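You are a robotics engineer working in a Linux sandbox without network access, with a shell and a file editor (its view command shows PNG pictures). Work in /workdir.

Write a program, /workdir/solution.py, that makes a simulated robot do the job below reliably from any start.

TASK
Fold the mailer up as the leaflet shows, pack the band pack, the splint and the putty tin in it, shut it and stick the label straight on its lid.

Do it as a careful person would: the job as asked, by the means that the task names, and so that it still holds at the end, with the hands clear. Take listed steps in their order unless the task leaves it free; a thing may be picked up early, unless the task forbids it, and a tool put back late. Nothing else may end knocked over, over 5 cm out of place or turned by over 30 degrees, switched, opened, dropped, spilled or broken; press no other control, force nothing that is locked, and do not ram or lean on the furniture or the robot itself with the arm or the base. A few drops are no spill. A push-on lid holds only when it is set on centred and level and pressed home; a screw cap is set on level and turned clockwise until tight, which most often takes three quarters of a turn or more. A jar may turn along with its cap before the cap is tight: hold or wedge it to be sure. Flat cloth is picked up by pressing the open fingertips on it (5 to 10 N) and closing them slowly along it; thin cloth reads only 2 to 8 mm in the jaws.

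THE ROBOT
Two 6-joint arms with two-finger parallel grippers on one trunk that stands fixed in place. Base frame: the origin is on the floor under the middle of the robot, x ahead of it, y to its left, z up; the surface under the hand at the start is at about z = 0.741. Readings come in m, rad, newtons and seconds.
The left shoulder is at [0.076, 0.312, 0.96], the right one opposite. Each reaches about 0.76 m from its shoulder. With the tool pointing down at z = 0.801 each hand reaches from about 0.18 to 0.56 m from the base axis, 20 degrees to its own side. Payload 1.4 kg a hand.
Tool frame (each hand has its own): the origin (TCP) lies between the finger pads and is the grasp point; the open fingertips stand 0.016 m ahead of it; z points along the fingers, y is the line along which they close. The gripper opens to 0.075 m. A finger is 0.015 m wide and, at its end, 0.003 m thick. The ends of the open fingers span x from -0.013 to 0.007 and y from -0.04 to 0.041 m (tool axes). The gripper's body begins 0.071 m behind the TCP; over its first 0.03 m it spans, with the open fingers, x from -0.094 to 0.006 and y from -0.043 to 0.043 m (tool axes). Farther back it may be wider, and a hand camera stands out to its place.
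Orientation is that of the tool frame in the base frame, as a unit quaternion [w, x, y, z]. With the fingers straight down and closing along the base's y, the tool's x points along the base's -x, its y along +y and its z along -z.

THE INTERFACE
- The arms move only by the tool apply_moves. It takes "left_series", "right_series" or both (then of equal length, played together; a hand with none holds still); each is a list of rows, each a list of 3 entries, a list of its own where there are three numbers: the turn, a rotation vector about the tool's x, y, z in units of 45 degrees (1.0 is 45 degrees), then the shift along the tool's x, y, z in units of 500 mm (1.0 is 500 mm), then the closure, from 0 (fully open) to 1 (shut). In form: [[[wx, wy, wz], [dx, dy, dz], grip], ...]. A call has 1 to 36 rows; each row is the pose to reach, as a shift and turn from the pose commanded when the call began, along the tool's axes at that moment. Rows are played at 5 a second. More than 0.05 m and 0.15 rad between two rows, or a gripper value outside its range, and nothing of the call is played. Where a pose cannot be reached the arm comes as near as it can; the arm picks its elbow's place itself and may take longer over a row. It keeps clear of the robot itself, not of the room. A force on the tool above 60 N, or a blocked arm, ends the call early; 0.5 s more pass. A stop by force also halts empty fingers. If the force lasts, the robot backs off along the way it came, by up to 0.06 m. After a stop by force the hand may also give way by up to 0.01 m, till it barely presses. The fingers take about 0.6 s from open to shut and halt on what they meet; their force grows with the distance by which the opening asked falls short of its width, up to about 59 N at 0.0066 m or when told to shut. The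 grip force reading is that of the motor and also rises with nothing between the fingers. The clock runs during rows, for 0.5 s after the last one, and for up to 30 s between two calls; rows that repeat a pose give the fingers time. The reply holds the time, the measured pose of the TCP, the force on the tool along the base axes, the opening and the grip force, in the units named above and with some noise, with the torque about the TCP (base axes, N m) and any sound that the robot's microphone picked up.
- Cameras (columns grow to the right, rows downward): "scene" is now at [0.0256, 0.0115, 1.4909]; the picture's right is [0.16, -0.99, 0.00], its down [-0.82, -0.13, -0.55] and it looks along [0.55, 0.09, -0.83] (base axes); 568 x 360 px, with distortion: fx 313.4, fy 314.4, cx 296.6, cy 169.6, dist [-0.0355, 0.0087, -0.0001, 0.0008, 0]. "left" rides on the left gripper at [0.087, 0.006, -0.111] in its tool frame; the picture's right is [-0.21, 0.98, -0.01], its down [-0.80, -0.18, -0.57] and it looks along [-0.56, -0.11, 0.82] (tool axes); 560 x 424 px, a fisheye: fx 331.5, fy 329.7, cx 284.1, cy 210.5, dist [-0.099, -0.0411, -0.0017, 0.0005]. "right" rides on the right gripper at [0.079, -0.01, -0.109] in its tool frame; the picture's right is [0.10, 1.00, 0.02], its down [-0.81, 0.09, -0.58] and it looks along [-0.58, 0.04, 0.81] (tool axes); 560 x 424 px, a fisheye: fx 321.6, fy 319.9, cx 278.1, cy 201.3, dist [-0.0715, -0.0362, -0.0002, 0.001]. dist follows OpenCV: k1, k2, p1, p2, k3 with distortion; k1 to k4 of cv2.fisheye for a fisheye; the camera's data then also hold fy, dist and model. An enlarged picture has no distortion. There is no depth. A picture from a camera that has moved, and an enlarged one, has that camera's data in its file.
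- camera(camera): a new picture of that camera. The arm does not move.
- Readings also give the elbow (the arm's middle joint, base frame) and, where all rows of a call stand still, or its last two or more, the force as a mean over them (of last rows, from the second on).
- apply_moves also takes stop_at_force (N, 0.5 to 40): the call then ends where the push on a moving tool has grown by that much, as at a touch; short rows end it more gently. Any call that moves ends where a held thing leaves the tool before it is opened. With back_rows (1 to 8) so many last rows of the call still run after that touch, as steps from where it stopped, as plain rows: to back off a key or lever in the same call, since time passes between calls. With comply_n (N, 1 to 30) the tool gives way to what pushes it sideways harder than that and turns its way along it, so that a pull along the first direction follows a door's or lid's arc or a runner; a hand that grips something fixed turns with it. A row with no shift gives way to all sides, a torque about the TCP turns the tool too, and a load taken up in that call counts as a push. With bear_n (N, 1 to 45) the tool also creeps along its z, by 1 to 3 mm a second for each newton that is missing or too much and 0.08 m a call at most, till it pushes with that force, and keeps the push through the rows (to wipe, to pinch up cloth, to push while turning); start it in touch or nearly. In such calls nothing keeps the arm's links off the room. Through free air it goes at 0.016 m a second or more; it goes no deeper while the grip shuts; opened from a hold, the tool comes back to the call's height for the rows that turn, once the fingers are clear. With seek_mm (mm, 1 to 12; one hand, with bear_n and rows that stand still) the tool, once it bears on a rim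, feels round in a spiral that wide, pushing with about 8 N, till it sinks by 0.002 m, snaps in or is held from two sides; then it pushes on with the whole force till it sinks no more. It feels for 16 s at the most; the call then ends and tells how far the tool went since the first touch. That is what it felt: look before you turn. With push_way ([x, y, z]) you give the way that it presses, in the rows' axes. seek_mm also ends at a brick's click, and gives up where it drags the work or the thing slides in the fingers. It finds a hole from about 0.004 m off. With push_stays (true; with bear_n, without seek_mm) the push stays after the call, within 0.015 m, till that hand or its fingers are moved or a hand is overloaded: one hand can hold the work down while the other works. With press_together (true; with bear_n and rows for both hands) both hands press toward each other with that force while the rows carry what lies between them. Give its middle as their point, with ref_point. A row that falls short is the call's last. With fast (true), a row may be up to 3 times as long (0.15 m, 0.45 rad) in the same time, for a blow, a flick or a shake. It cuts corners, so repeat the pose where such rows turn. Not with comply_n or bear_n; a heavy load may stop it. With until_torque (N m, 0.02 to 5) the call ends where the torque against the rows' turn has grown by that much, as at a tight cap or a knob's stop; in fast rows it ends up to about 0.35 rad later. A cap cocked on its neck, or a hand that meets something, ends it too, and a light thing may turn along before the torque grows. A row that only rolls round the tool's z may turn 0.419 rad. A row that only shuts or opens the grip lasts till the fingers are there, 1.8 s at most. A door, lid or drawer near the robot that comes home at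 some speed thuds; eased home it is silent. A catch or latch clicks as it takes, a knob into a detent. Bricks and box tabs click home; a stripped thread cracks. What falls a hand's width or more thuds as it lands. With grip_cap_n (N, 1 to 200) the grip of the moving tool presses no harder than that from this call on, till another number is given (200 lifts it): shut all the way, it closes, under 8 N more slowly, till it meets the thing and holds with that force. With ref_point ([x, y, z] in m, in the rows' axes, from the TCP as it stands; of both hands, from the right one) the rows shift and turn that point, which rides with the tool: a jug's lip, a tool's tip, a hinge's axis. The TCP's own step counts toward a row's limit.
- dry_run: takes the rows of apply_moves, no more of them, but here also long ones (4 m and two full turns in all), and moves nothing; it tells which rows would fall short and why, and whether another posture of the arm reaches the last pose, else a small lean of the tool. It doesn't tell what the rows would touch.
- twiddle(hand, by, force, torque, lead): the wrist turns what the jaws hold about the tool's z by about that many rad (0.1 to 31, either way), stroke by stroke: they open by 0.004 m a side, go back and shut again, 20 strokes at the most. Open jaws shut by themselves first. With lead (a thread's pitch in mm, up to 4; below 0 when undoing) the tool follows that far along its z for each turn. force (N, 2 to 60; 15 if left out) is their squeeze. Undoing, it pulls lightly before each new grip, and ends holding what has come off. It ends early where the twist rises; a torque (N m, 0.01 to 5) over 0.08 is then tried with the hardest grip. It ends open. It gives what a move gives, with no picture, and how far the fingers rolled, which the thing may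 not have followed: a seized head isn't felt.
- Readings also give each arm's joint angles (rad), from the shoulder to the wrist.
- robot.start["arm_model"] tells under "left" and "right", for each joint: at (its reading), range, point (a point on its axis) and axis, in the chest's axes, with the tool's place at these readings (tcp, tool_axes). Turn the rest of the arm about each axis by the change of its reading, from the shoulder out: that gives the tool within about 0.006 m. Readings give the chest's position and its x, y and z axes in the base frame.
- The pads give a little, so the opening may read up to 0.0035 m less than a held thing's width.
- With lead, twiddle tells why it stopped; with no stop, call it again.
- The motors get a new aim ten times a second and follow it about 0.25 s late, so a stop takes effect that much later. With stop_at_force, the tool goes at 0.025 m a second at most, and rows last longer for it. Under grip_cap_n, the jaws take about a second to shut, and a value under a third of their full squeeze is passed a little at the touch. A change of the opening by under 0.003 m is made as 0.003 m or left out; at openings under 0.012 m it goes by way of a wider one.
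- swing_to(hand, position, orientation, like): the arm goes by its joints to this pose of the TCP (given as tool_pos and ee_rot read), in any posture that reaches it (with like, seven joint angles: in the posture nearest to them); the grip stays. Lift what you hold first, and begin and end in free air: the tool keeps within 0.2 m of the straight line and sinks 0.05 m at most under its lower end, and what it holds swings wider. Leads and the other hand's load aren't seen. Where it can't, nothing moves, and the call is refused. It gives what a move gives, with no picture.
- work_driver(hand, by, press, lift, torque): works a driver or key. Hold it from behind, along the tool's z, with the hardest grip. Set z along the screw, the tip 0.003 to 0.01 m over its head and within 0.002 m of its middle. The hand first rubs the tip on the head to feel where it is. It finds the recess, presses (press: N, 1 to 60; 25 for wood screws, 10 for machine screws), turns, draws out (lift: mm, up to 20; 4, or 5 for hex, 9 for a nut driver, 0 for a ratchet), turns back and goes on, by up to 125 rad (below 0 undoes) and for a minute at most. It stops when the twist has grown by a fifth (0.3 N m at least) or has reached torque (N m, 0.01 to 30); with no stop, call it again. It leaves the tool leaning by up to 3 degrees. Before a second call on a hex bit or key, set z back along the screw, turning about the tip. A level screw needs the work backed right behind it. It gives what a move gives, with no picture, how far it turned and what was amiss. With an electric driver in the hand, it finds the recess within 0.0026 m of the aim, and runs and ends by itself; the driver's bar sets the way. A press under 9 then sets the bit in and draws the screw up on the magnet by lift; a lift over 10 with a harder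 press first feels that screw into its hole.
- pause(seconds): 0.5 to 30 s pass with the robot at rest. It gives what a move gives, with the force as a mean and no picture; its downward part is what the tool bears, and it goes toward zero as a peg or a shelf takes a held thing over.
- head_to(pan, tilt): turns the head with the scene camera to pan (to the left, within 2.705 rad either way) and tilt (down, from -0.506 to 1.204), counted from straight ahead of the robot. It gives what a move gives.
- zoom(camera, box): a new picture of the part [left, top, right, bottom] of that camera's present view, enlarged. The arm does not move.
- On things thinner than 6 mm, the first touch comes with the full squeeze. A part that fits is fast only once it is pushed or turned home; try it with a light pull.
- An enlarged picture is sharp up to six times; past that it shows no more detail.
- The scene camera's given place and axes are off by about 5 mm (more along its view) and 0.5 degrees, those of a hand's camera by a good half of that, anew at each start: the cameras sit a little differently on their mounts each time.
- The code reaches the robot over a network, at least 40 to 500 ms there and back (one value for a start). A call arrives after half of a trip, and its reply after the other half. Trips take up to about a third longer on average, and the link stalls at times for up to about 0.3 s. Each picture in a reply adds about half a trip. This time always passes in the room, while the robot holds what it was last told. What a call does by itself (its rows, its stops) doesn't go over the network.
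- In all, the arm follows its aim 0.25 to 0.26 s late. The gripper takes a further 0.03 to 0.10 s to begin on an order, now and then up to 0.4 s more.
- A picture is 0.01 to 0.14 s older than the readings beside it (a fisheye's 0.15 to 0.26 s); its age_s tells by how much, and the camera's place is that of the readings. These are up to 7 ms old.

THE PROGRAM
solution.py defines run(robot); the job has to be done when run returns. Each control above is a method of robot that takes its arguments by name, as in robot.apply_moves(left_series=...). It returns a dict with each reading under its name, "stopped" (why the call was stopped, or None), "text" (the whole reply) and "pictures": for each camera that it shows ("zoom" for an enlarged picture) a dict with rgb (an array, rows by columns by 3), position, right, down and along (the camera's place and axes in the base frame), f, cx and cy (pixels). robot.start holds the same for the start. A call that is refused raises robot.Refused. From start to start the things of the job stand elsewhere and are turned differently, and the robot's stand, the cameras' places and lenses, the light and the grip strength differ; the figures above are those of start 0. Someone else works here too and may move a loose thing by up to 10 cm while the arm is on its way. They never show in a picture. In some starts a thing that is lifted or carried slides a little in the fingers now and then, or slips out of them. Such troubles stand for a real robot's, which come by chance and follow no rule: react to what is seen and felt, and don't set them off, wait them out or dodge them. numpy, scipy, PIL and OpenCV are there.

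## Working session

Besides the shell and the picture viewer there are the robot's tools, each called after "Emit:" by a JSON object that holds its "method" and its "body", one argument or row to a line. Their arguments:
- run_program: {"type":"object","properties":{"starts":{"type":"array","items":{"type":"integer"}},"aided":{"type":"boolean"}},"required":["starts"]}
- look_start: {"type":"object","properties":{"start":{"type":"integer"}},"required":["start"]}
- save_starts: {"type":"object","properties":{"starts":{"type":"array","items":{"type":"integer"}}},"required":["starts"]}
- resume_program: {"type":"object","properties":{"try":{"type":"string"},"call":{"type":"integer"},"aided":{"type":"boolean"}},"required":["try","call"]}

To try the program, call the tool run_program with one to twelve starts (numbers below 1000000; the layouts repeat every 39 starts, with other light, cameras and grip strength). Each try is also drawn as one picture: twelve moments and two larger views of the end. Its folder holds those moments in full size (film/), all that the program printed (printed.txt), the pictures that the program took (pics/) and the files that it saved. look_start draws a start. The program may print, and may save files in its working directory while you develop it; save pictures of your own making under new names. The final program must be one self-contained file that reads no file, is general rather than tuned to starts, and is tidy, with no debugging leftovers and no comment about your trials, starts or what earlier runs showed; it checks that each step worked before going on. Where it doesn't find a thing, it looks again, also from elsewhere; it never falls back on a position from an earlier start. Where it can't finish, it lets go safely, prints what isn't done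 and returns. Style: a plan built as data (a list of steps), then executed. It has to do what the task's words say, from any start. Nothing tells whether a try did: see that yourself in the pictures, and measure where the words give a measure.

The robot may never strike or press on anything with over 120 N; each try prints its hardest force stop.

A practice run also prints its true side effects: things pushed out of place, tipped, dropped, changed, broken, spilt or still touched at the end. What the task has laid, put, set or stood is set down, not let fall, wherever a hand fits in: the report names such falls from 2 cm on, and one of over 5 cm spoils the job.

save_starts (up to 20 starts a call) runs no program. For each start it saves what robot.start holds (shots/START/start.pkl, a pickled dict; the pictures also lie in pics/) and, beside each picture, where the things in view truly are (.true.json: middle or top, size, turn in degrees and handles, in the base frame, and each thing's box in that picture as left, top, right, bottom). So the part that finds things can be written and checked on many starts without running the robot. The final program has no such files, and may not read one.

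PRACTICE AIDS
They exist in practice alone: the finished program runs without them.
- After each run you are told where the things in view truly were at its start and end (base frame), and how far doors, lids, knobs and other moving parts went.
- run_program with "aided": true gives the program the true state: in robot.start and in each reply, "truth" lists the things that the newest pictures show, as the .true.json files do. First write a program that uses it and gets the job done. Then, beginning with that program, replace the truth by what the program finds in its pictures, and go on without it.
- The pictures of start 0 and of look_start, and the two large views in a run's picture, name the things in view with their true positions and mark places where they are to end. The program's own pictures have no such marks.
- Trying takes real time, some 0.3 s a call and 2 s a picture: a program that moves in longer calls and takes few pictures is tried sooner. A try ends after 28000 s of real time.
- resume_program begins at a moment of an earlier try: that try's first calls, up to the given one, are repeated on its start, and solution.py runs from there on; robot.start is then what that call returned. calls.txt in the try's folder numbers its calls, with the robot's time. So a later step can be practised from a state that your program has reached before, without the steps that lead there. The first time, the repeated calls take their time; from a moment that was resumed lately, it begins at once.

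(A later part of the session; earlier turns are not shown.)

```bash
cd /workdir && cat src/slide.py src/shut.py
```

```text
# ---------------------------------------------------------------- putting the mailer where the hands can work

@dataclass
class Stand:
    """Where the mailer should lie for a step. Spots are (x, y, radius) in its frame, in mm."""

    ahead: float = None  # of the robot; with none, the mailer stays where it is
    bare: tuple = ()  # spots where the fingers need the bare table
    hidden: tuple = ()  # spots where nothing to be packed should be left
    rehearsed: bool = True


def carried_along(bench, stop, frames):
    """The same stop with the mailer at each of these poses."""
    return [replace(stop, poses=step @ stop.poses, without=tuple(PANELS)[1:])
            for step in inverse(bench.mailer) @ frames]


def plan_dragging(bench, frames):
    """A stroke that takes the mailer by its handle along a way, as far as one hand can go with it."""
    handle = handle_of(bench)
    for count in sorted({min(len(frames), most) for most in (99, 9, 6, 4, 3, 2)}, reverse=True):
        for hand in nearer_hands(frames[count // 2] @ pose(None, PANELS[handle][3].mean(0))):
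            with contextlib.suppress(Trouble):
                return bench.plan(hand, [by_handle(hand, handle, bench.angles, taking=True),
                                         *carried_along(bench, by_handle(hand, handle, bench.angles), frames[1:count])])
    raise Trouble(f"no hand can draw the mailer by its {handle}")


def drag(bench, frames):
    stroke = plan_dragging(bench, frames)
    with bench.pinch(stroke) as rest:
        bench.play(rest)
        bench.home_in(stroke.hand, stroke.poses[-1], 3 * MM)
        bench.shift(frames[len(rest.stops)])


def outline_of(bench):
    places = folded(bench.angles)
    return np.vstack([apply(places[name], along_outline(panel[3], 0.03)[0]) for name, panel in PANELS.items()])


def from_fixtures(bench):
    return distances(bench.things["feeder"], bench.things["leaflet"])


def best_place(bench, stand, action, content):
    """The pose of the mailer nearest to a stand's at which an action can be planned; content favours the present one."""
    here = np.array([*bench.mailer[:2, 3], yaw_of(bench.mailer)])
    scales = np.array([0.025, 0.06, 8 * DEG])
    wanted = np.array([stand.ahead, 0.04, -90 * DEG]) + scales * bench.whim[0] * (1.5, 1, 0.5)
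    offsets = np.stack(np.meshgrid(np.arange(-3, 6, 0.25), np.arange(-2, 4.5, 0.25), np.arange(-3, 3.1, 0.5)), -1).reshape(-1, 3)
    offsets = np.vstack([wrap(here - wanted) / scales, offsets])
    x, y, yaw = (wanted + offsets * scales).T
    places = level(x, y, bench.mailer[2, 3], yaw)
    far = from_fixtures(bench)
    spare = np.minimum(far[cells(apply(places, outline_of(bench)))].min(1) - 0.005,
                       bench.inland(apply(places, PANELS["floor"][3])).min(1))
    for spot in np.array(stand.bare) * MM:
        points = apply(places, spot * (1, 1, 0))
        spare = np.minimum.reduce([spare, far[cells(points)] - spot[2], bench.inland(points) - 0.012])
    costs = np.where((spare > 0.008) & (x > 0.305), np.sum(offsets ** 2, 1) + np.maximum(0, 0.022 - spare) / 0.002, np.inf)
    costs[0] = np.sum(offsets[0] ** 2) if spare[0] > 0 else np.inf
    ranks = np.sqrt(costs)
    ranks[0] -= content
    for _ in range(30):
        k = np.argmin(ranks)
        if np.isfinite(ranks[k]) and (not stand.rehearsed or bench.rehearse(action, places[k])):
            return places[k] if k else bench.mailer
        ranks[np.linalg.norm(offsets - offsets[k], axis=1) < 0.9] = np.inf
    raise Trouble("there is no place for the mailer where the hands have room")


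def frames_through(bench, stations, counts):
    """Poses of the mailer along stations (x and y of its hub, its yaw), with so many steps between each two."""
    legs = [stations[..., k, None, :] + np.diff(stations, axis=-2)[..., k, None, :] * np.arange(1, count + 1)[:, None] / count
            for k, count in enumerate(counts) if count]
    x, y, yaw = np.moveaxis(np.concatenate([stations[..., :1, :], *legs], -2), -1, 0)
    return level(x, y, bench.mailer[2, 3], yaw) @ pose(None, -HUB)


def within_reach(bench, frames):
    """Whether a hand could hold the mailer's handle at these poses, with its wrist clear of the trunk."""
    found = np.zeros(frames.shape[:-2], bool)
    for hand in HANDS:
        for grasp in by_handle(hand, handle_of(bench), bench.angles).poses[3::7]:
            T = frames @ grasp
            found |= (solve_arm(hand, T)[1] > 0.1) & (T[..., 0, 3] - 0.2 * T[..., 0, 2] > 0.23)
    return found


def way_to(bench, goal):
    """Poses that take the mailer to a goal on the table, clear of the fixtures and past few loose things."""
    start, end = (np.append(apply(T, HUB)[:2], yaw_of(T)) for T in (bench.mailer, goal))
    turns = [turn for turn in wrap(end[2] - start[2]) + np.array([0, -2, 2]) * math.pi if abs(turn) < 1.5 * math.pi]
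    vias = [start[:2], end[:2], *GRID[75:145:7, 160:280:8, :2].reshape(-1, 2)]
    stations = np.array([[start, (*via, start[2] + a * turn), (*via, start[2] + b * turn), (*end[:2], start[2] + turn)]
                         for turn in turns for via in vias for a, b in ((1, 1), (0, 1), (0.5, 0.5), (0, 0))])
    legs = np.linalg.norm(np.diff(stations, axis=1) * (1, 1, 0.17), axis=2)
    frames = frames_through(bench, stations, (6, 10, 6))
    swept = cells(apply(frames.reshape(-1, 4, 4), outline_of(bench)).reshape(len(frames), -1, 3))
    gaps = from_fixtures(bench)[swept].min(1)
    costs = legs.sum(1) + 0.01 * (legs > 0).sum(1) + 20 * np.maximum(0, min(0.025, gaps.max()) - gaps)
    costs += 20 * np.maximum(0, 0.09 - bench.inland(stations).min(1))
    costs += 2 * (1 - within_reach(bench, frames[:, 1::2]).mean(1))
    costs += sum(0.1 * (distances(bench.things[name])[swept].min(1) < 0.012) for name in loose_items(bench))
    k = np.argmin(costs)
    return frames_through(bench, stations[k], np.ceil(legs[k] / 0.04 - 0.01).astype(int))


def spot_points(place, spots, scale=1.0):
    rings = np.vstack([share * rim_of((2, 2, 0), True)[0][::4] for share in (0.3, 0.65, 1)])
    return [apply(place, ((x, y, 0) + scale * radius * rings) * MM) for x, y, radius in spots]


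def hindering(bench, action):
    """The fewest loose things without which an action can be planned."""
    loose = loose_items(bench)
    choices = (names for count in range(len(loose) + 1) for names in combinations(loose, count))
    return next((names for names in choices if bench.rehearse(action, bench.mailer, set(loose) - set(names))), ())


def bring_to(bench, attempt, stand, action):
    """Moves the mailer to the best place for an action, after taking loose things out of its way."""
    if bench.angles != bench.seen:
        find_mailer(bench)
    for round_ in range(14):
        glance_at_items(bench)
        goal = best_place(bench, stand, action, 1.2 + 0.1 * round_) if stand.ahead and bench.angles["lid"] < LOWERED else bench.mailer
        frames = [goal] if goal is bench.mailer else way_to(bench, goal)
        needed = spot_points(frames[-1], stand.bare, 0.6 + 0.25 * attempt) + spot_points(frames[-1], stand.hidden)
        if len(frames) > 1:
            needed += [apply(blend(A, B, np.array([0.5, 1])), outline_of(bench)).reshape(-1, 3) for A, B in zip(frames, frames[1:])]
        from_needed, from_card = distances(*needed), distances(apply(bench.mailer, outline_of(bench)))
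        in_the_way = [name for name in loose_items(bench) if from_needed[cells(bench.things[name])].min()
                      < min(0.012, from_card[cells(bench.things[name])].min())]
        if stand.rehearsed and len(frames) == 1:
            in_the_way += hindering(bench, action)
        if in_the_way:
            set_aside(bench, min(in_the_way, key=lambda name: bench.items[name].place[0, 3]), frames[-1], needed)
        elif len(frames) > 1:
            drag(bench, frames)
        else:
            return
        bench.step_back()
        find_mailer(bench)


# ---------------------------------------------------------------- shutting the lid

SHUT = {"lid": 90, "tuck": 92, "left wing": 92, "right wing": 92, "front": 90, "back": 90}
LID_TOP = np.array([0, 0, 65]) * MM


def flap_spot(hand, flap, radius):
    """A place of the flat blank (mm) on a flap of the lid, so far from its crease."""
    return (SIDE[hand] * 20, 244 + radius) if flap == "tuck" else (SIDE[hand] * (92.2 + radius), 186)


def flap_bending(hand, flap, angles, over, rest, press, lean=None):
    """Stops that take a flap of the standing lid by its faces, bend it over and let it go where it should rest.

    lean: how far back the lid is tilted meanwhile, so that the wrist need not turn as far as the flap.
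    """
    s, now = SIDE[hand], angles[flap]
    skews, (radius, clear) = np.arange(20, 71, 10), (26, 88) if flap == "tuck" else (20, 65)
    lid = angles["lid"], angles["lid"] if lean is None else 90 - angles["back"] - lean

    def stop(angle, opening=0, back=0):
        then = {**angles, flap: angle, "lid": np.interp(angle, (rest, over), lid)}
        grasp = astride(flap, *flap_spot(hand, flap, radius), then, [angle], 270 - s * skews,
                        closure=closure_for(opening), force=(0, 0, 0 if opening else -press), speed=0.08)
        return replace(grasp, poses=grasp.poses @ pose(None, -back * MM * EZ), costs=np.tile((skews / 30 - 1.6) ** 2, 2))

    return ([stop(now, 40, min(clear, 72)), stop(now, 40), stop(now)] + [stop(angle) for angle in np.linspace(now, over, 6)[1:]]
            + [stop((over + rest) / 2), stop(rest), stop(rest, 40), stop(rest, 40, 5), stop(rest, 40, clear)])


def wing_nipping(hand, angles):
    """Stops that roll a bent wing over with one finger and nip it against the lid."""
    wing = f"{hand} wing"
    lid, now = folded(angles)["lid"][:3, :3], angles[wing]
    inward, out = lid[:, 2], SIDE[hand] * EX

    def stop(angle, off=0):
        then = {**angles, wing: angle}
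        place = folded(then)[wing]
        point = apply(place, np.array([*flap_spot(hand, wing, 38), 0]) * MM) / MM + off * out
        opening = 38 * math.sin(max(angle, 90) * DEG) + np.interp(angle, (110, 135, 170), (16, 7, 2))
        like = both(near(2, -out, 70), near(1, inward, np.interp(angle, (90, 150), (30, 17)), True))
        push = np.interp(angle, (now, now + 40, 130, 170), (0, 3.2, 2.5, 0))
        return touch(point, -place[:3, 2], like, inward, angles=then, closure=closure_for(opening), speed=0.04,
                     without=(wing, "lid"), force=-push * out)

    way = [stop(now, 22)] + [stop(angle) for angle in np.linspace(now, 156, 7)]
    return way + eased([stop(95, 30)] + [stop(angle) for angle in (95, 115, 135, 153)])


def work_flaps(bench, *strokes):
    strokes = [bench.begin(stroke) for stroke in strokes]
    for part, dwell in ((slice(2), 0.5), (slice(2, -5), 6), (slice(-5, -2), 0.5)):
        bench.play(*(stroke[part] for stroke in strokes))
        bench.rig.wait(dwell)
    bench.play(*(stroke[-2:] for stroke in strokes))
    for stroke in strokes:
        flap = stroke.stops[-1].without[0]
        bench.angles[flap] = stroke.stops[-1].angles[flap]


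def bend_wings(bench, attempt):
    """Bends both wings at once: their twists on the box then cancel."""
    work_flaps(bench, *(bench.plan(hand, flap_bending(hand, f"{hand} wing", bench.angles, 90, 48, 2)) for hand in HANDS))


def bend_tuck(bench, attempt):
    work_flaps(bench, bench.plan("left", flap_bending("left", "tuck", bench.angles, 88, 45, 5, lean=8)))


def fold_wing(bench, attempt, hand):
    s, angles = SIDE[hand], bench.angles
    stroke = bench.plan(hand, wing_nipping(hand, angles))
    grasps = [astride("front", -s * x, -96, angles, [angles["front"]], 90 - s * np.arange(0, 41, 10)) for x in (0, 20, 40)]
    bench.clamp(OTHER[hand], bench.holding_pose(OTHER[hand], either(grasps), [stroke], 18), 18)
    work_flaps(bench, stroke)


def lid_lowering(hand, angles):
    """Stops that roll the tuck over with one finger, nip it toward the lid and lower both till it is behind the front wall.

    That finger then swings up and out over the wall, while the other stays on the lid and presses it home.
    """
    def stop(lid, tuck, push=(0, 0), wider=0, upright=0, high=0):
        then, lean = {**angles, "lid": lid, "tuck": tuck}, max(lid - 26, -12)
        places, across = folded(then), rot(EX * lean * DEG) @ EY
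        opening = (3 + 30 * math.sin(max(tuck, 90) * DEG)) / math.cos((lid - lean) * DEG)
        point = apply(places["tuck"], np.array([*flap_spot(hand, "tuck", 30), 0]) * MM) / MM + high * EZ
        panel, finger, point = ("lid", EY, point + opening * across) if upright else ("tuck", -EY, point)
        turns, costs = leaning(-EY, lean - upright, (0,))
        return touch(point, -places[panel][:3, 2], lambda _: costs, finger, turns, angles=then, speed=0.05,
                     closure=closure_for(opening + wider), force=places["lid"][:3, :3] @ (0, -push[0], push[1]),
                     without=LID_PANELS + ("front",))

    lid, tuck = angles["lid"], angles["tuck"]
    rolling = np.linspace((lid, tuck, 12), (lid + 6, max(112, tuck + 18), 0), 4)
    return ([stop(lid, tuck, wider=16, high=35)] + [stop(a, b, (min(4, (b - tuck) / 9), 0), wider) for a, b, wider in rolling]
            + [stop(angle, 130, (np.interp(angle, (20, 45, 70), (2.2, 1.2, 0.8)), min(2.2, (angle - lid) / 17)))
               for angle in np.linspace(min(lid + 14, 62), 70, 5)]
            + [stop(72, 130, (0.8, 2.5), 13, 22), stop(75, 130, (0.8, 3), 32, 43), stop(83, 130, (0.4, 4), 32, 51),
               stop(90, 130, (0, 5), 32, 58), stop(90, 130, (0, 12), 32, 58), stop(90, 130, (0, 0), 32, 58),
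               stop(60, 130, (0, 0), 40, 28, 70)])


def lid_pressing(angles):
    """Stops that press the lid down by its fold with the shut fingertips."""
    def stop(angle, press=0.0, off=0):
        return on_panel("lid", -25, 228, {**angles, "lid": angle}, off, like=near(2, (0.2, 0.15, -1), 30),
                        force=-press * EZ, without=("lid", "tuck"), speed=0.05)

    now = min(angles["lid"], 84)
    return ([stop(now, off=35), stop(now)] + [stop(angle, 2.5) for angle in np.linspace(now, 90, 4)[1:]]
            + [stop(90, 11), stop(90), stop(90, off=95)])


def shut_lid(bench, attempt):
    plan_labelling(bench)  # once the lid is down, the box cannot be moved
    stroke = bench.plan("left", lid_lowering("left", bench.angles))
    bench.play(bench.begin(stroke)[:4])
    bench.settle(stroke[:5], 3)
    bench.play(stroke[5:10])
    bench.play(stroke[10:-2], extra=bench.settle(stroke[:10], 2))
    bench.rig.wait(6)
    bench.play(stroke[-2:])
    bench.angles.update(lid=90, tuck=100)


def press_lid(bench, attempt):
    stroke = bench.plan("left", lid_pressing(bench.angles))
    bench.play(bench.begin(stroke)[:-2])
    bench.rig.wait(5 + 5 * attempt)
    bench.play(stroke[-2:])
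```

```bash
cd /workdir && W=200 sh g.sh 143_start197 "bend the tuck" 45
```

```text
STEP [1413s #664] bend the tuck flap (0)
 MOVED mailer [1 0 4] 0 
 SEEN [412 25 760] -87 | tuck=46 Lw=90 Rw=92
STEP [1442s #674] shut the lid (0)
 MOVED mailer [17 1 0] -2 
 SEEN [431 25 760] -89 | lid=57 tuck=72(!39)
STEP [1478s #686] shut the lid (1)
 MOVED mailer [29 -1 0] -2 
 SEEN [462 24 760] -91 | lid=58
STEP [1509s #697] shut the lid (2)
 MOVED mailer [30 -2 0] -4 
 MOVED mailer [4 -1 0] -1 
 MOVED mailer [28 -13 0] -2 
 SEEN [527 6 760] -98 | lid=50
STEP [1541s #707] shut the lid (3)
 MOVED mailer [31 -4 0] -2 
 MOVED mailer [4 0 0] 0 
 SEEN [564 1 760] -101 | lid=58
STEP [1576s #720] shut the lid (4)
 MOVED mailer [30 -6 0] -2 
 SEEN [601 -6 760] -103 | lid=58
END [1606s #729] real 2251
PRINT Not done: shut the lid; press the lid home; stick the label on; see that the lid has stayed shut
```

```bash
cd /workdir && sh v.sh 143_start197 674 686 | cut -c1-220; W=200 sh g.sh 143_start200 "bend the tuck" 12; ls runs/143_start197/pics | tail -30 | tr '\n' ' '; cat exp/l2.py; cat r.sh
```

```text
STEP [1442s #674] shut the lid (0)
 MOVED mailer [17 1 0] -2 
 MOVED band pack [21 1 0] -3 
 MOVED splint [17 -1 0] -3 
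 MOVED putty tin [17 0 0] -3 
 SEEN [431 25 760] -89 | lid=57 tuck=72(!39)
STEP [1354s #619] bend the tuck flap (0)
 MOVED mailer [13 -18 0] 5 
 MOVED mailer [-5 12 0] 1 
 SEEN [405 63 742] -89 | lid=4 tuck=38 Lw=90 Rw=91
STEP [1383s #629] shut the lid (0)
 MOVED mailer [17 1 0] -3 
 SEEN [422 63 742] -90 | lid=57 tuck=72(!34)
STEP [1421s #643] shut the lid (1)
 MOVED mailer [28 -2 0] -3 
 SEEN [450 61 742] -92 | lid=58 tuck=72(!32)
STEP [1451s #653] shut the lid (2)
 MOVED mailer [30 -5 0] -3 
656_zoom.json 656_zoom.png 657_zoom.json 657_zoom.png 660_left.json 660_left.png 673_zoom.json 673_zoom.png 674_zoom.json 674_zoom.png 675_zoom.json 675_zoom.png 688_zoom.json 688_zoom.png 706_zoom.json 706_zoom.png 723_zoom.json 723_zoom.png 734_zoom.json 734_zoom.png 746_zoom.json 746_zoom.png 757_zoom.json 757_zoom.png 768_zoom.json 768_zoom.png 781_zoom.json 781_zoom.png 791_zoom.json 791_zoom.png def tell(b,tag):
    b.rig.grip('right',b.arms['right'].closure);T=TRUE_ANGLES
    log(f" [{NOW[0]:.0f}] {tag}: tip{b.tip('left')} F{b.mailer[:3,:3].T@b.arms['left'].force} o{b.arms['left'].opening*1e3:.0f} |",*(n+' %.1f'%T[n]+'?'*(n not in FRESH) for n in ('lid','tuck','front') if n in T))
def go(b):
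    b.angles['floor']=b.seen['floor']=0
    @wrapped(Bench,'play')
    def _(old,b,st,**k):
        for i in range(len(st.stops)): old(b,st[i:i+1],**k);tell(b,'%.0f x%.1f'%(st.stops[i].angles['lid'],np.linalg.norm(k.get('extra',0))))
    shut_lid(b,0);b.step_back();find_mailer(b)
    press_lid(b,4);b.step_back();find_mailer(b)
# sh r.sh RUN CALL EXP : builds a resuming solution.py
cd /workdir; sh b.sh $3; python3 tools/res.py $1 $2 >> solution.py; python3 -m py_compile solution.py
```

```bash
cd /workdir && cat exp/dev.py; diff old/src_before_lid/shut.py src/shut.py | grep '^<' | head -70; diff old/src_before_lid/plan.py src/plan.py
```

```text
# ---- development helpers
import time,pickle,traceback,base64,zlib
np.set_printoptions(formatter={'float':lambda v:'%.0f'%v},linewidth=200)
_LOG=open('log.txt','w')
NOW=[0,0];FELL=[];UNTIL=[]
def log(*a):
    _LOG.write(' '.join(map(str,a))+'\n');_LOG.flush()
def print(*a): log('PRINT',*a)
TRUE_NAMES={'front wall':'front','back wall':'back','lid':'lid','tuck flap':'tuck'};SHORT={'front':'F','back':'B','lid':'lid','tuck':'tuck'}
for _s in HANDS:
    for _n,_m,_k in (('front ear','front ear','fe'),('back ear','back ear','be'),('outer wall','outer','o'),('wall top','top','t'),('inner wall','inner','i'),('lid wing','wing','w')):
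        TRUE_NAMES[f'{_s} {_n}']=f'{_s} {_m}';SHORT[f'{_s} {_m}']=_s[0].upper()+_k
TRUTH={};TRUE_ANGLES={};FRESH=set()
def take_truth(r):
    if r.get('truth'): FRESH.clear()
    for t in r.get('truth') or []:
        TRUTH[t['name']]=t
        if 'now' in t and t['name'][7:] in TRUE_NAMES: TRUE_ANGLES[TRUE_NAMES[t['name'][7:]]]=t['now'];FRESH.add(TRUE_NAMES[t['name'][7:]])
KNOWN=('stops so far','time_s','chest','head pan','left joints','right joints')+tuple(h+'_'+k for h in HANDS for k in ('tool','ee','contact','moment','opening','grip','joint','elbow','mean'))
def callers(n=7): return '>'.join(f.name for f in traceback.extract_stack()[-n-2:-2] if f.name[0] not in '_<' and f.name not in('play','move','note','execute','perform'))
def wrapped(owner,name):
    def deco(f):
        space=globals() if owner is None else None
        old=space[name] if space else getattr(owner,name)
        def _new(*a,**k): return f(old,*a,**k)
        space.__setitem__(name,_new) if space else setattr(owner,name,_new)
    return deco
@wrapped(Eyes,'corrected')
def _(old,self,r,camera):
    _moved(r);return old(self,r,camera)
def _moved(r):
    before=dict(TRUTH);take_truth(r);NOW[1]+=1
    if any(TRUTH[n]['centre'][2]<.6 for n in ('mailer',*ITEMS) if n in TRUTH) and not FELL: FELL.append(1);raise RuntimeError('fell')
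    for n in ('mailer','label',*ITEMS):
        c,d=before.get(n),TRUTH.get(n)
        if c and not VERB[0] and (math.dist(c['centre'],d['centre'])>.004 or abs(c['yaw']-d['yaw'])>2) and not (n!='mailer' and re.search('carry|label',callers(14))) and not (n=='mailer' and re.search('slide|drag',callers(14))):
            log('   MOVED',n,f"[{NOW[0]:.0f}s]",np.subtract(d['centre'],c['centre'])*1000,'%.0f'%(d['yaw']-c['yaw']),callers())
@wrapped(Rig,'note')
def _(old,self,r):
    NOW[0]=r['time_s'];_moved(r)
    e=' ; '.join(l for l in r['text'].replace(r['stopped'] or '@','').split('\n') if l and not l.startswith(KNOWN))
    if e or r['stopped']: log('   >>',f"[{r['time_s']:.0f}s]",r['stopped'] or '',e[:200],callers())
    return old(self,r)
def true_mailer():
    m=TRUTH['mailer'];return level(*m['centre'][:2],(m['centre'][2]+sum(m['foot_top_z']))/3-0.0015,m['yaw']*DEG)
def pstr(T): return f"{T[:3,3]*1000} {yaw_of(T)/DEG:.0f}"
def estr(T,t,period=360): return f"err{(T[:2,3]-t['centre'][:2])*1000} {wrap(yaw_of(T)/DEG-t['yaw'],period):.1f}" if t else ''
def astr(b):
    s=''
    for n,k in SHORT.items():
        a,t=b.angles[n],TRUE_ANGLES.get(n,0)
        if 'top' in n: continue
        if 'inner' in n: h=n.split()[0];a,t=rolled(b.angles,h),t+TRUE_ANGLES.get(h+' top',0)
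        if n in b.locked_creases() and (n not in FRESH or abs(a-t)<4): continue
        if abs(a)>2.5 or n in FRESH and abs(t)>4: s+=f" {k}={a:.0f}"+(f"(!{t:.0f})" if n in FRESH and abs(a-t)>4 else '')
    return s
@wrapped(MailerFit,'track')
def _(old,*a):
    r=old(*a);COVER.append(r[2]);return r
COVER=[]
@wrapped(None,'find_mailer')
def _(old,b):
    COVER.clear();t=time.process_time()
    try: old(b)
    finally: log(f"  SEEN [{NOW[0]:.0f}s] {pstr(b.mailer)} {estr(b.mailer,TRUTH.get('mailer'))} c{np.array(COVER)*100} {time.process_time()-t:.0f}s |"+astr(b))
@wrapped(None,'find_blank')
def _(old,b):
    old(b);log(f"  BLANK {pstr(b.mailer)} {estr(b.mailer,TRUTH.get('mailer'))} dz{(b.mailer[2,3]-true_mailer()[2,3])*1e3 if TRUTH else 0:.1f} edge {b.edge[0]:.3f} {b.edge[1]:.2f}")
@wrapped(None,'find_item')
def _(old,b,n):
    was=b.items.get(n)
    try: old(b,n)
    except Trouble: log('  ITEM',n,'NOT FOUND');raise
    i,t=b.items[n],TRUTH.get(n)
    if not was or gap(was.place,i.place)[0]>.003 or 'pack' in callers(2): log(f"  ITEM {n} {pstr(i.place)} {estr(i.place,t,180)} size{i.size*1e3}",*((np.array(t['size'])*1e3,'tilt',t['tilt']) if t else ()),'in',pstr(inverse(b.mailer)@i.place))
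@wrapped(None,'find_label')
def _(old,b):
    old(b);t=TRUTH.get('label');log(f"  LABEL {pstr(b.label)} {estr(b.label,t)}",'dz%.1f'%((b.label[2,3]-t['centre'][2])*1e3) if t else '')
def snapshot(b):
    d={k:v for k,v in vars(b).items() if k not in('rig','arms','eyes','random','items')};d['items']={n:vars(i) for n,i in b.items.items()}
    return dict(bench=d,arms={h:(a.errors,a.mount) for h,a in b.arms.items()},correction=b.eyes.correction,call=NOW[1])
SNAPS=[]
@wrapped(None,'perform')
def _(old,b,step,attempt):
    SNAPS.append(pickle.loads(pickle.dumps(snapshot(b))));pickle.dump(SNAPS,open('snaps.pkl','wb'))
    log(f"STEP [{NOW[0]:.0f}s #{NOW[1]}] {step.what} ({attempt}) cpu {time.process_time():.0f}");old(b,step,attempt)
@wrapped(Trouble,'__init__')
def _(old,self,*a):
    old(self,*a);self.where=callers(6)
Trouble.__str__=lambda self:self.args[0]+' @'+self.where
def resumed(robot,blob):
    s=pickle.loads(zlib.decompress(base64.b64decode(blob)));r=robot.pause(seconds=0.5)
    for h in HANDS: r['pictures'].update(robot.camera(camera=h)['pictures'])
    robot.start=r;b=Bench(Rig(robot));vars(b).update(s['bench']);b.items={n:Item(**i) for n,i in b.items.items()};b.eyes.correction=s['correction']
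    for h,a in b.arms.items(): a.errors,a.mount=s['arms'][h];b.rig.come_to_rest(h)
    b.eyes.turn(HEAD_POSES[0]);NOW[1]+=s['call']+3;return b
def state(b,tag,*hands):
    s=f"   [{NOW[0]:.0f}s] {tag}: ";Mi=inverse(b.mailer)
    for h in hands:
        a=b.arms[h];s+=f"{h[0]} tip{apply(Mi@a.at,TIP)*1000} z{(Mi@a.at)[:3,2]*9} F{Mi[:3,:3]@a.force} o{a.opening*1000:.0f} "
    log(s,' '.join(f"{SHORT[n]}={a:.0f}" for n,a in TRUE_ANGLES.items() if n in FRESH and abs(a-b.seen[n])>5))
VERB=[0];SHOT=[]
@wrapped(Bench,'play')
def _(old,self,*sts,**k):
    n=len(sts[0].stops);step=VERB[0] or n
    for i in range(0,n,step):
        ps=[st[i:i+step] for st in sts];old(self,*ps,**k)
        if SHOT and not k: shot(self,*SHOT)
        if VERB[0] or not k and n>5: state(self,f"{i+len(ps[0].stops)}/{n} lag"+''.join(f"{self.mailer[:3,:3].T@self.short_of(p)*1000}" for p in ps),*[p.hand for p in ps],*(self.holds if not VERB[0] or HOLDS else ()))
HOLDS=[]
def shot(b,p=(0,0,30),w=.16): b.eyes.close_up(apply(b.mailer,np.array(p)*MM),w,w*.7)
def why(b,hand,stop):
    r=b.room(hand,stop.angles,stop.without,(PARKED[OTHER[hand]],1.));T=b.mailer@stop.poses;ok=solve_arm(hand,T)[1]>.04
    log('why: reach',ok.sum(),'of',len(ok));T=T[ok]
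    if not len(T): return
    g=r.clearance(T,stop.closure,True);F=folded({**b.angles,**stop.angles})
    for k in np.argsort(-g)[:1]:
        parts={n:apply(b.mailer@F[n],PANEL_POINTS[n]) for n in PANELS if n not in stop.without};parts={n:p[p[:,2]>b.mailer[2,3]+.005] for n,p in parts.items()};parts.update({n:p for n,p in b.things.items() if n not in stop.without})
        far=whole_arm(OTHER[hand],PARKED[OTHER[hand]],1.)
        base=Room(b.arms[hand],r.table,np.zeros((0,3)),far).clearance(T[k:k+1],stop.closure,True)[0]
        gs={n:Room(b.arms[hand],-1,p,far).clearance(T[k:k+1],stop.closure,True)[0] for n,p in parts.items() if len(p)}
        log('  why z',(inverse(b.mailer)@T[k])[:3,2]*9,'x',(inverse(b.mailer)@T[k])[:3,0]*9,'table/trunk %.0f other %.0f'%(base*1e3,r.from_robot(T[k:k+1],stop.closure)[0]*1e3),{n:round(v*1e3) for n,v in gs.items() if v<.006})
WHY=[1]
@wrapped(Bench,'plan')
def _(old,self,hand,*choices):
    try: return old(self,hand,*choices)
    except Trouble as e:
        m=re.search(r'stop (\d+)',str(e))
        if m and WHY[0] and not re.search('dragging|at_ear|carrying|rehearse',callers(12)): why(self,hand,choices[-1][int(m[1])])
        raise
@wrapped(Room,'route')
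def _(old,self,start,goal,closure,random):
    try: return old(self,start,goal,closure,random)
    except Trouble:
        E=np.array([start,goal]);log('why route: gaps',self.clearance(E,closure)*1e3,'robot',self.from_robot(E,closure)*1e3,'room',solve_arm(self.hand,E)[1]*100,'at',(E[:,:3,3]*1e3).ravel(),closure);raise
@wrapped(None,'camera_over_blank')
def _(old,view,mailer):
    NOW[1]+=1;guess=view.pose;c=old(view,mailer);CAL.append('-' if c is None else '%.0f/%.1f'%(gap(guess,c)[0]*1e3,gap(guess,c)[1]/DEG))
    if len(CAL)==10: log('  CAL',*CAL);CAL.clear()
    return c
CAL=[]
for _n in ('drag',):
    @wrapped(None,_n)
    def _(old,b,frames,n=_n):
        old(b,frames);log(f"  {n.upper()} {len(frames)} to {pstr(frames[-1])}, got to {pstr(b.mailer)}")
for _n in ('carry','hook'):
    @wrapped(None,_n)
    def _(old,b,name,*a,n=_n):
        s=pstr(b.items[name].place);old(b,name,*a);log(f"  {n.upper()} {name} {s} to {pstr(b.items[name].place)}")
@wrapped(Bench,'rehearse')
def _(old,b,action,mailer,items=()):
    def act(*a):
        try: action(*a)
        except Trouble as e: log('   not at',pstr(mailer),e.args[0][4:],'hold'*('hold' in e.where),*items);raise
    return old(b,act,mailer,items)
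@wrapped(None,'execute')
def _(old,b,plan):
    t=time.time()
    if UNTIL: plan=plan[:[s.what for s in plan].index(UNTIL[0])]
    try: return old(b,plan)
    except Exception: log('CRASH',*['\n  '+l.strip()[:170] for l in traceback.format_exc().split('\n') if l.strip() and l.strip()[0] not in '~^'][-5:]);return []
    finally: SNAPS.append(snapshot(b));pickle.dump(SNAPS,open('snaps.pkl','wb'));log(f"END [{NOW[0]:.0f}s #{NOW[1]}] real {time.time()-t:.0f} cpu {time.process_time():.0f}")

BADS=[]
@wrapped(MailerFit,'track')
def _(old,self,mailer,guesses,turns):
    r=old(self,mailer,guesses,turns);A=r[1];T={n:TRUE_ANGLES[n] for n in FRESH}
    e=max([abs(A[n]-T[n]) for n in T if not re.search('top|inner',n)]+[abs(rolled(A,h)-rolled(T,h)) for h in HANDS if h+' top' in T and h+' inner' in T]+[0])
    if e>9 or r[2]<.88 or 20<guesses[-1]['lid']: BADS.append(dict(call=NOW[1],pose=self.view.pose,height=self.height,locked=self.locked,mailer=mailer,guesses=guesses,turns=list(turns),truth=T,e=e));pickle.dump(BADS,open('bads.pkl','wb'))
    return r
EYE=[]
def hand_shot(b,hand,tag,**k):
    b.rig.wait();r=b.rig.robot.camera(camera=hand);_moved(r);a=b.arms[hand];p=dict(r['pictures'][hand]);p['rgb']=cv2.imencode('.png',p['rgb'])[1]
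    EYE.append(dict(tag=tag,call=NOW[1],pic=p,pose=a.at@a.camera_mount(),tool=a.at,mailer=b.mailer,label=b.label,truth=copy.deepcopy({n:TRUTH.get(n) for n in ('label','mailer',*ITEMS)}),**k));pickle.dump(EYE,open('eye.pkl','wb'))
@wrapped(Bench,'begin')
def _(old,b,st):
    r=old(b,st);c=callers(3)
    if c.endswith('stick_label') and len(st.stops)<12: hand_shot(b,st.hand,'label')
    return r
@wrapped(Bench,'home_in')
def _(old,b,hand,*a):
    old(b,hand,*a)
    if callers(3).endswith('stick_label') and b.holds: hand_shot(b,hand,'hanging');shot(b,(0,0,90));t=TRUTH.get('label');log('   hanging',*((np.array(t['centre'])*1e3,t['yaw'],t['tilt']) if t else ()))
@wrapped(None,'has_moved')
def _(old,*a):
    NOW[1]+=1;return old(*a)
LABELS=[]
@wrapped(None,'fit_label')
def _(old,*a):
    LABELS.append(old(*a));return LABELS[-1]
@wrapped(None,'is_labelled')
def _(old,b):
    r=old(b);L=LABELS[-1];log('  LABELLED',r,L is not None and pstr(inverse(b.mailer)@L))
    if TRUTH: t,m=TRUTH['label'],TRUTH['mailer'];log('  STUCK',apply(inverse(level(*m['centre'][:2],b.mailer[2,3],m['yaw']*DEG)),np.array(t['centre']))*1e3,'yaw',t['yaw']-m['yaw'],'tilt',t['tilt'],'lid',TRUE_ANGLES['lid'])
    return r
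< def flap_bending(hand, flap, angles, over, rest, press):
<     """Stops that take a flap of the standing lid by its faces, bend it over and let it go where it should rest."""
<     skews = np.arange(20, 71, 10)
<         grasp = astride(flap, *flap_spot(hand, flap, 20), {**angles, flap: angle}, [angle], 270 - s * skews,
<     return ([stop(now, 40, 65), stop(now, 40), stop(now)] + [stop(angle) for angle in np.linspace(now, over, 6)[1:]]
<             + [stop((over + rest) / 2), stop(rest), stop(rest, 40), stop(rest, 40, 5), stop(rest, 40, 65)])
< def flap_nipping(hand, flap, angles):
<     """Stops that roll a bent flap over with one finger and nip it flat against the lid."""
<     lid, now = folded(angles)["lid"][:3, :3], angles[flap]
<     inward, out = lid[:, 2], lid @ np.cross(EZ, PANELS[flap][2])
<         then = {**angles, flap: angle}
<         place = folded(then)[flap]
<         point = apply(place, np.array([*flap_spot(hand, flap, 38), 0]) * MM) / MM + off * out
<         push = np.interp(angle, (now, now + 40, 130, 170), (0, 1, 0.8, 0)) * (5 if flap == "tuck" else 3.2)
<                      without=(flap, "lid"), force=-push * out)
<     way = [stop(now, 22)] + [stop(angle) for angle in np.linspace(now, 172 if flap == "tuck" else 158, 7)]
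<     return way + eased([stop(95, 30)] + [stop(angle) for angle in (95, 115, 135, 155)])
< def fold_tuck(bench, attempt):
<     stops = flap_nipping if bench.angles["tuck"] > 28 else partial(flap_bending, over=82, rest=43, press=5)
<     work_flaps(bench, bench.plan("left", stops("left", "tuck", bench.angles)))
<     stroke = bench.plan(hand, flap_nipping(hand, f"{hand} wing", angles))
<     """Stops that lower the lid by its fold: one finger pushes the lid, the other guides the tuck behind the front wall."""
<     x, flaps = SIDE[hand] * 25, ("lid", "tuck", "front", "left wing", "right wing")
<     def stop(angle, wider=0, guide=0.0, press=0.0, high=0):
<         then, lean = {**angles, "lid": angle}, np.interp(angle, (0, 70, 90), (-12, 38, 15))
<         place, slant = folded(then)["lid"], min(angle - lean, 34) * DEG
<         opening = 26 / math.cos(slant)
<         point = apply(place, np.array([x, 231 - opening * math.sin(slant), 0]) * MM) / MM
<         turns, costs = leaning(-EY, lean, (0,))
<         return touch(point + high * (EZ - 0.25 * place[:3, 2]), -place[:3, 2], lambda _: costs, EY, turns, angles=then,
<                      closure=closure_for(opening + wider), force=place[:3, :3] @ (0, -guide, press), without=flaps, speed=0.05)
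< 
<     return ([stop(angles["lid"], 12, high=40), stop(angles["lid"], 12, high=14)]
<             + [stop(angle, 0, 3.5, 2 * bool(k)) for k, angle in enumerate(np.linspace(angles["lid"], 73, 7))]
<             + [stop(75, 30, 0, 3), stop(84, 30, 0, 5), stop(90, 30, 0, 10), stop(90, 30), stop(50, 30, high=40)])
< 
< 
< def check_lid(bench):
<     """A half-open lid has much the outline of a shut one, but shows edges where that would be plain."""
<     bench.achieved.discard("lid")
<     find_mailer(bench)
<     view = bench.eyes.close_up(apply(bench.mailer, LID_TOP), 0.16, 0.1)
<     top = LID_TOP + np.stack(np.meshgrid(np.arange(-82, 83), np.arange(-46, 50), [0]), -1)[:, :, 0] * MM
<     shades = cv2.blur(hues(sample(view.rgb, view.project(apply(bench.mailer, top)))), (15, 5))
<     steps = np.linalg.norm(shades[7:] - shades[:-7], axis=2)
<     if bench.angles["lid"] > 85 and steps.mean(1).max() < 0.08:
<         bench.angles.update(SHUT)
<         bench.achieved.add("lid")
<     else:
<         bench.seen["lid"] = bench.angles["lid"] = min(bench.angles["lid"], 50)
<     plan_labelling(bench)  # once it is shut, the box cannot be moved
<     home = bench.short_of(stroke[:-2])[2] > -5 * MM
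<     bench.rig.wait(3 if home else 0.5)
<     bench.angles["lid"] = 45
<     bench.step_back()
<     bench.seen, bench.angles = bench.angles, {**bench.angles, **SHUT}
<     check_lid(bench)
55d54
<     Step("fold the tuck flap", fold_tuck, crease("tuck"), 85, 65, TRAY),
57,58c56,60
<     Step("shut the lid", shut_lid, achieved("lid"), stand=TRAY),
<     Step("stick the label on", stick_label, achieved("label")),
---
>     Step("bend the tuck flap", bend_tuck, crease("tuck"), 35, 28, TRAY),
>     Step("shut the lid", shut_lid, crease("lid"), 61, 61, TRAY),
>     Step("press the lid home", press_lid, crease("lid"), 86, 61, AS_IT_LIES),
>     Step("stick the label on", stick_label, achieved("label"), tries=4),
>     Step("see that the lid has stayed shut", press_lid, crease("lid"), 86, 86, AS_IT_LIES),
```

```bash
cd /workdir && awk '/STEP.*shut the lid \(0/{p=1} /STEP.*shut the lid \(1/{p=0} p' runs/143_start197/log.txt | cut -c1-200; awk '/STEP.*shut the lid \(0/{p=1} /STEP.*shut the lid \(1/{p=0} p' runs/143_start200/log.txt | cut -c1-200; python3 -c "
import cv2,numpy as np
ims=[cv2.imread(f'runs/143_start197/pics/{n}_zoom.png') for n in (734,746,757)]
cv2.imwrite('tmp/m.png',np.hstack([cv2.resize(i,None,fx=.6,fy=.6) for i in ims]))
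print([i.shape for i in ims])"
```

```text
STEP [1442s #674] shut the lid (0) cpu 119
   MOVED mailer [1458s] [17 1 0] -2 
   MOVED band pack [1458s] [21 1 0] -3 
   MOVED splint [1458s] [17 -1 0] -3 
   MOVED putty tin [1458s] [17 0 0] -3 
  SEEN [1478s] [431 25 760] -89 err[-8 -2] -0.3 c[96] 0s | lid=57 tuck=72(!39)
STEP [1383s #629] shut the lid (0) cpu 121
   MOVED mailer [1401s] [17 1 0] -3 
   MOVED band pack [1401s] [15 0 0] -3 
   MOVED splint [1401s] [19 1 0] -2 
   MOVED putty tin [1401s] [18 0 0] -2 
  SEEN [1421s] [422 63 742] -90 err[-0 5] -0.5 c[94] 0s | lid=57 tuck=72(!34)
[(357, 568, 3), (357, 568, 3), (357, 568, 3)]
```

View /workdir/tmp/m.png

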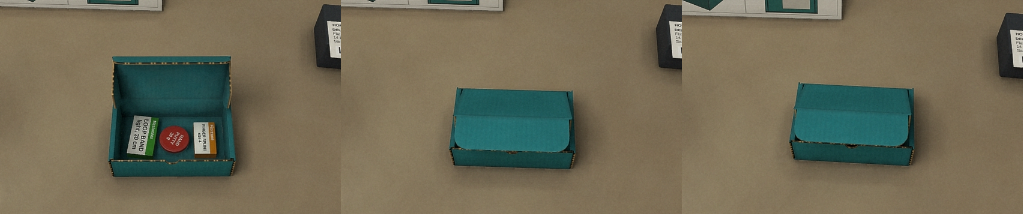

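```bash
cd /workdir && for r in 195 208; do echo == $r; W=330 sh s.sh 143_start$r "prise" | head -9; done; echo == 222;  W=400 sh s.sh 143_start222 "prise" | head -5; grep -E "BLANK|ITEM|LABEL" runs/143_start222/log.txt | head -5 | cut -c1-150
```

```text
== 195
@#79] prise up an ear (0); Lbe=17
#92] raise ear as a handle (0); Lbe=36
#105] crease front wall (0); MOVED band pack [-59 6 0] -10 ; Lbe=36; Lbe=36; DRAG 4 to [426 100 745] -90; Lbe=36; DRAG 4 to [439 -5 745] -90; Lbe=36; MOVED mailer [-16 6 55] 3 ; MOVED mailer [-1 0 4] -1 crease_wall>wait; >> stopped (right hand): FORCE 60 N crease_wall>wait; MOVED mailer [17 -2 -54] -3 ; Lbe=36
#173] crease front wall (1); MOVED mailer [-15 0 53] 3 ; MOVED mailer [13 -1 -53] -3 ; MOVED mailer [12 3 -1] 2 pinch>let_go; Lbe=36
#190] crease front wall (2); MOVED mailer [-18 3 57] 2 ; MOVED mailer [26 1 -55] 0 ; MOVED mailer [12 3 -3] 2 pinch>let_go; Lbe=36
#209] crease front wall (3); DRAG 2 to [437 21 745] -92; Lbe=36; MOVED mailer [-15 4 50] 2 ; MOVED mailer [11 -4 -49] -1 ; MOVED mailer [10 2 -2] 2 pinch>let_go; Lbe=36
#237] crease front wall (4); MOVED mailer [-18 2 56] 2 ; MOVED mailer [24 3 -54] -1 ; MOVED mailer [11 5 -4] 2 pinch>let_go; Lbe=36;PRINT NOT DONE;

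== 208
@#79] prise up an ear (0); Lbe=17
#92] raise ear as a handle (0); Lbe=37
#108] crease front wall (0); MOVED putty tin [3 3 0] 5 ; DRAG 11 to [382 100 753] -90; Lbe=37; Lbe=37; DRAG 7 to [382 100 753] -90; Lbe=36; DRAG 5 to [382 100 753] -90; Lbe=35; DRAG 5 to [382 100 753] -90; Lbe=34; DRAG 5 to [382 100 753] -90; Lbe=35; DRAG 5 to [382 100 753] -90; Lbe=33; DRAG 5 to [382 100 753] -90; Lbe=34; DRAG 
#296] lift front wall (0); DRAG 5 to [382 100 753] -90; F=12 Lbe=34; DRAG 5 to [382 100 753] -90; F=17 Lbe=35; DRAG 5 to [382 100 753] -90; F=13 Lbe=33; DRAG 5 to [382 100 753] -90; F=13 Lbe=33; DRAG 5 to [382 100 753] -90; F=13 Lbe=33; DRAG 5 to [382 100 753] -90; F=24 Lbe=35; DRAG 5 to [382 100 753] -90; F=14 Lbe=34; DRAG 5 to
#471] lift front wall (1); DRAG 6 to [382 100 753] -90; F=26 Lbe=30(!36); DRAG 5 to [382 100 753] -90; MOVED mailer [1 1 7] 0 bring_to>step_back>travel>follow; F=40 Lbe=34; DRAG 5 to [382 100 753] -90; F=42 Lfe=3 Lbe=36; DRAG 5 to [382 100 753] -90; MOVED mailer [0 0 7] 0 bring_to>step_back>travel>follow; F=41 Lbe=36; DRAG 5 to 
#647] lift front wall (2); DRAG 6 to [385 89 753] -93; F=26 Lbe=34; DRAG 6 to [385 89 753] -93; MOVED mailer [0 0 4] 0 bring_to>step_back>travel>follow; F=40 Lbe=36; DRAG 6 to [385 89 753] -93; F=41 Lbe=37; DRAG 6 to [385 89 753] -93; F=41 Lfe=3 Lbe=36; DRAG 6 to [385 89 753] -93; MOVED mailer [0 1 8] 0 bring_to>step_back>travel
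#821] lift front wall (3); DRAG 6 to [358 77 753] -89; F=23 Lbe=35; DRAG 6 to [358 77 753] -89; F=43 Lbe=35; DRAG 6 to [358 77 753] -89; F=27 Lfe=-4(!0) Lbe=35 Rfe=4; DRAG 8 to [358 77 753] -89; F=31 Lbe=35 Rfe=3; DRAG 6 to [358 77 753] -89; F=45 Lbe=36; DRAG 6 to [358 77 753] -89; F=49(!25) Lbe=35; MOVED mailer [-2 -1 -14] 0 ra
#909] lift front wall (4); MOVED mailer [-1 0 -13] 0 raise_front>hold>bear_down; MOVED mailer [0 0 13] 0 step_back>travel>let_go; F=48(!25) Lbe=35;PRINT NOT DONE;

== 222
@#80] prise up an ear (0); >> left hand : row 11 (row 11: arm would meet other arm; short by 0.009 m and 0.017 rad) prise_ear;PRINT Could not prise up an ear: a hand was stopped in its stroke @prise_ear.; 
#97] prise up an ear (1); Lbe=14
#110] raise ear as a handle (0); >> left hand : row 13 (row 13: arm would meet other arm; short by 0.005 m and 0.0 rad) bend_over;PRINT Could not raise ear as a handle: a hand was stopped in its stroke @raise_ear>bend_over.; Lbe=33
#127] crease front wall (0); Lbe=33;PRINT Could not crease front wall: no hand can draw mailer by its left back ear @bring_to>drag>plan_dragging.; Lbe=33
#152] crease front wall (1);PRINT Could not crease front wall: no hand can draw mailer by its left back ear @bring_to>drag>plan_dragging.; Lbe=33
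  BLANK [418 21 755] 11 err[-2 -4] 0.3 dz10.5 edge 0.185 0.00
  LABEL [588 -219 831] -69 err[-3 -3] -0.3 dz10.6
  ITEM band pack [512 317 755] 27 err[-3 -4] -0.0 size[79 47 18] [79 46 18] tilt 0 in [150 271 0] 16
  ITEM splint [307 378 755] 105 err[-3 -4] -0.8 size[65 38 16] [65 39 17] tilt 0 in [-39 371 0] 94
  ITEM putty tin [250 -198 755] -3 err[-1 -4] 81.5 size[49 49 18] [49 49 20] tilt 0 in [-208 -182 0] -15
```

```bash
cd /workdir && awk '/STEP.*crease the front wall \(0/{p=1} p' runs/143_start208/log.txt | grep -vE "ITEM|not at" | head -12 | cut -c1-170; grep BLANK runs/143_start208/log.txt runs/143_start195/log.txt | cut -c1-120; awk '/STEP.*crease the front wall \(1/{p=1} p' runs/143_start195/log.txt | grep -vE "ITEM" | head -12 | cut -c1-200; python3 tools/pic.py 143_start208:124,160,296 143_start195:173,183,190 143_start222:127 cols=3 scale=0.75
```

```text
STEP [184s #108] crease the front wall (0) cpu 11
   MOVED putty tin [200s] [3 3 0] 5 
  DRAG 11 to [382 100 753] -90, got to [441 13 753] -28
  SEEN [208s] [465 54 753] -19 err[1 -5] 0.2 c[97] 0s | Lbe=37
  CARRY putty tin [535 376 753] -4 to [360 500 753] -0
  SEEN [235s] [464 53 753] -18 err[1 -4] -0.4 c[97] 0s | Lbe=37
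   [253s] 6/6 lag[-13 -18 -10]: l tip[-34 182 36] z[3 -6 -6] F[-1 2 2] o2  B=24
  DRAG 7 to [382 100 753] -90, got to [382 100 753] -90
  SEEN [258s] [507 83 753] -52 err[1 -5] -0.4 c[90] 0s | Lbe=36
  DRAG 5 to [382 100 753] -90, got to [382 100 753] -90
  SEEN [277s] [504 102 753] -54 err[5 -3] 0.0 c[95] 0s | Lbe=35
  DRAG 5 to [382 100 753] -90, got to [382 100 753] -90
runs/143_start208/log.txt:  BLANK [455 60 753] 35 err[1 -5] -0.1 dz10.0 edge 0.212 -0.04
runs/143_start195/log.txt:  BLANK [412 -10 745] -87 err[5 -4] 0.0 dz3.8 edge 0.314 -0.11
STEP [296s #173] crease the front wall (1) cpu 20
   not at [408 40 745] -90 mailer has no table under it where it is to be held down hold
   MOVED mailer [316s] [-15 0 53] 3 
   MOVED mailer [324s] [13 -1 -53] -3 
   MOVED mailer [327s] [12 3 -1] 2 pinch>let_go
  SEEN [336s] [450 4 745] -88 err[5 -3] 0.5 c[96] 0s | Lbe=36
STEP [336s #190] crease the front wall (2) cpu 22
   not at [395 56 745] -85 mailer has no table under it where it is to be held down hold
   not at [389 116 745] -85 mailer has no table under it where it is to be held down hold
   not at [408 71 745] -93 mailer has no table under it where it is to be held down hold
   not at [408 11 745] -89 mailer has no table under it where it is to be held down hold
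   not at [401 11 745] -81 mailer has no table under it where it is to be held down hold
```

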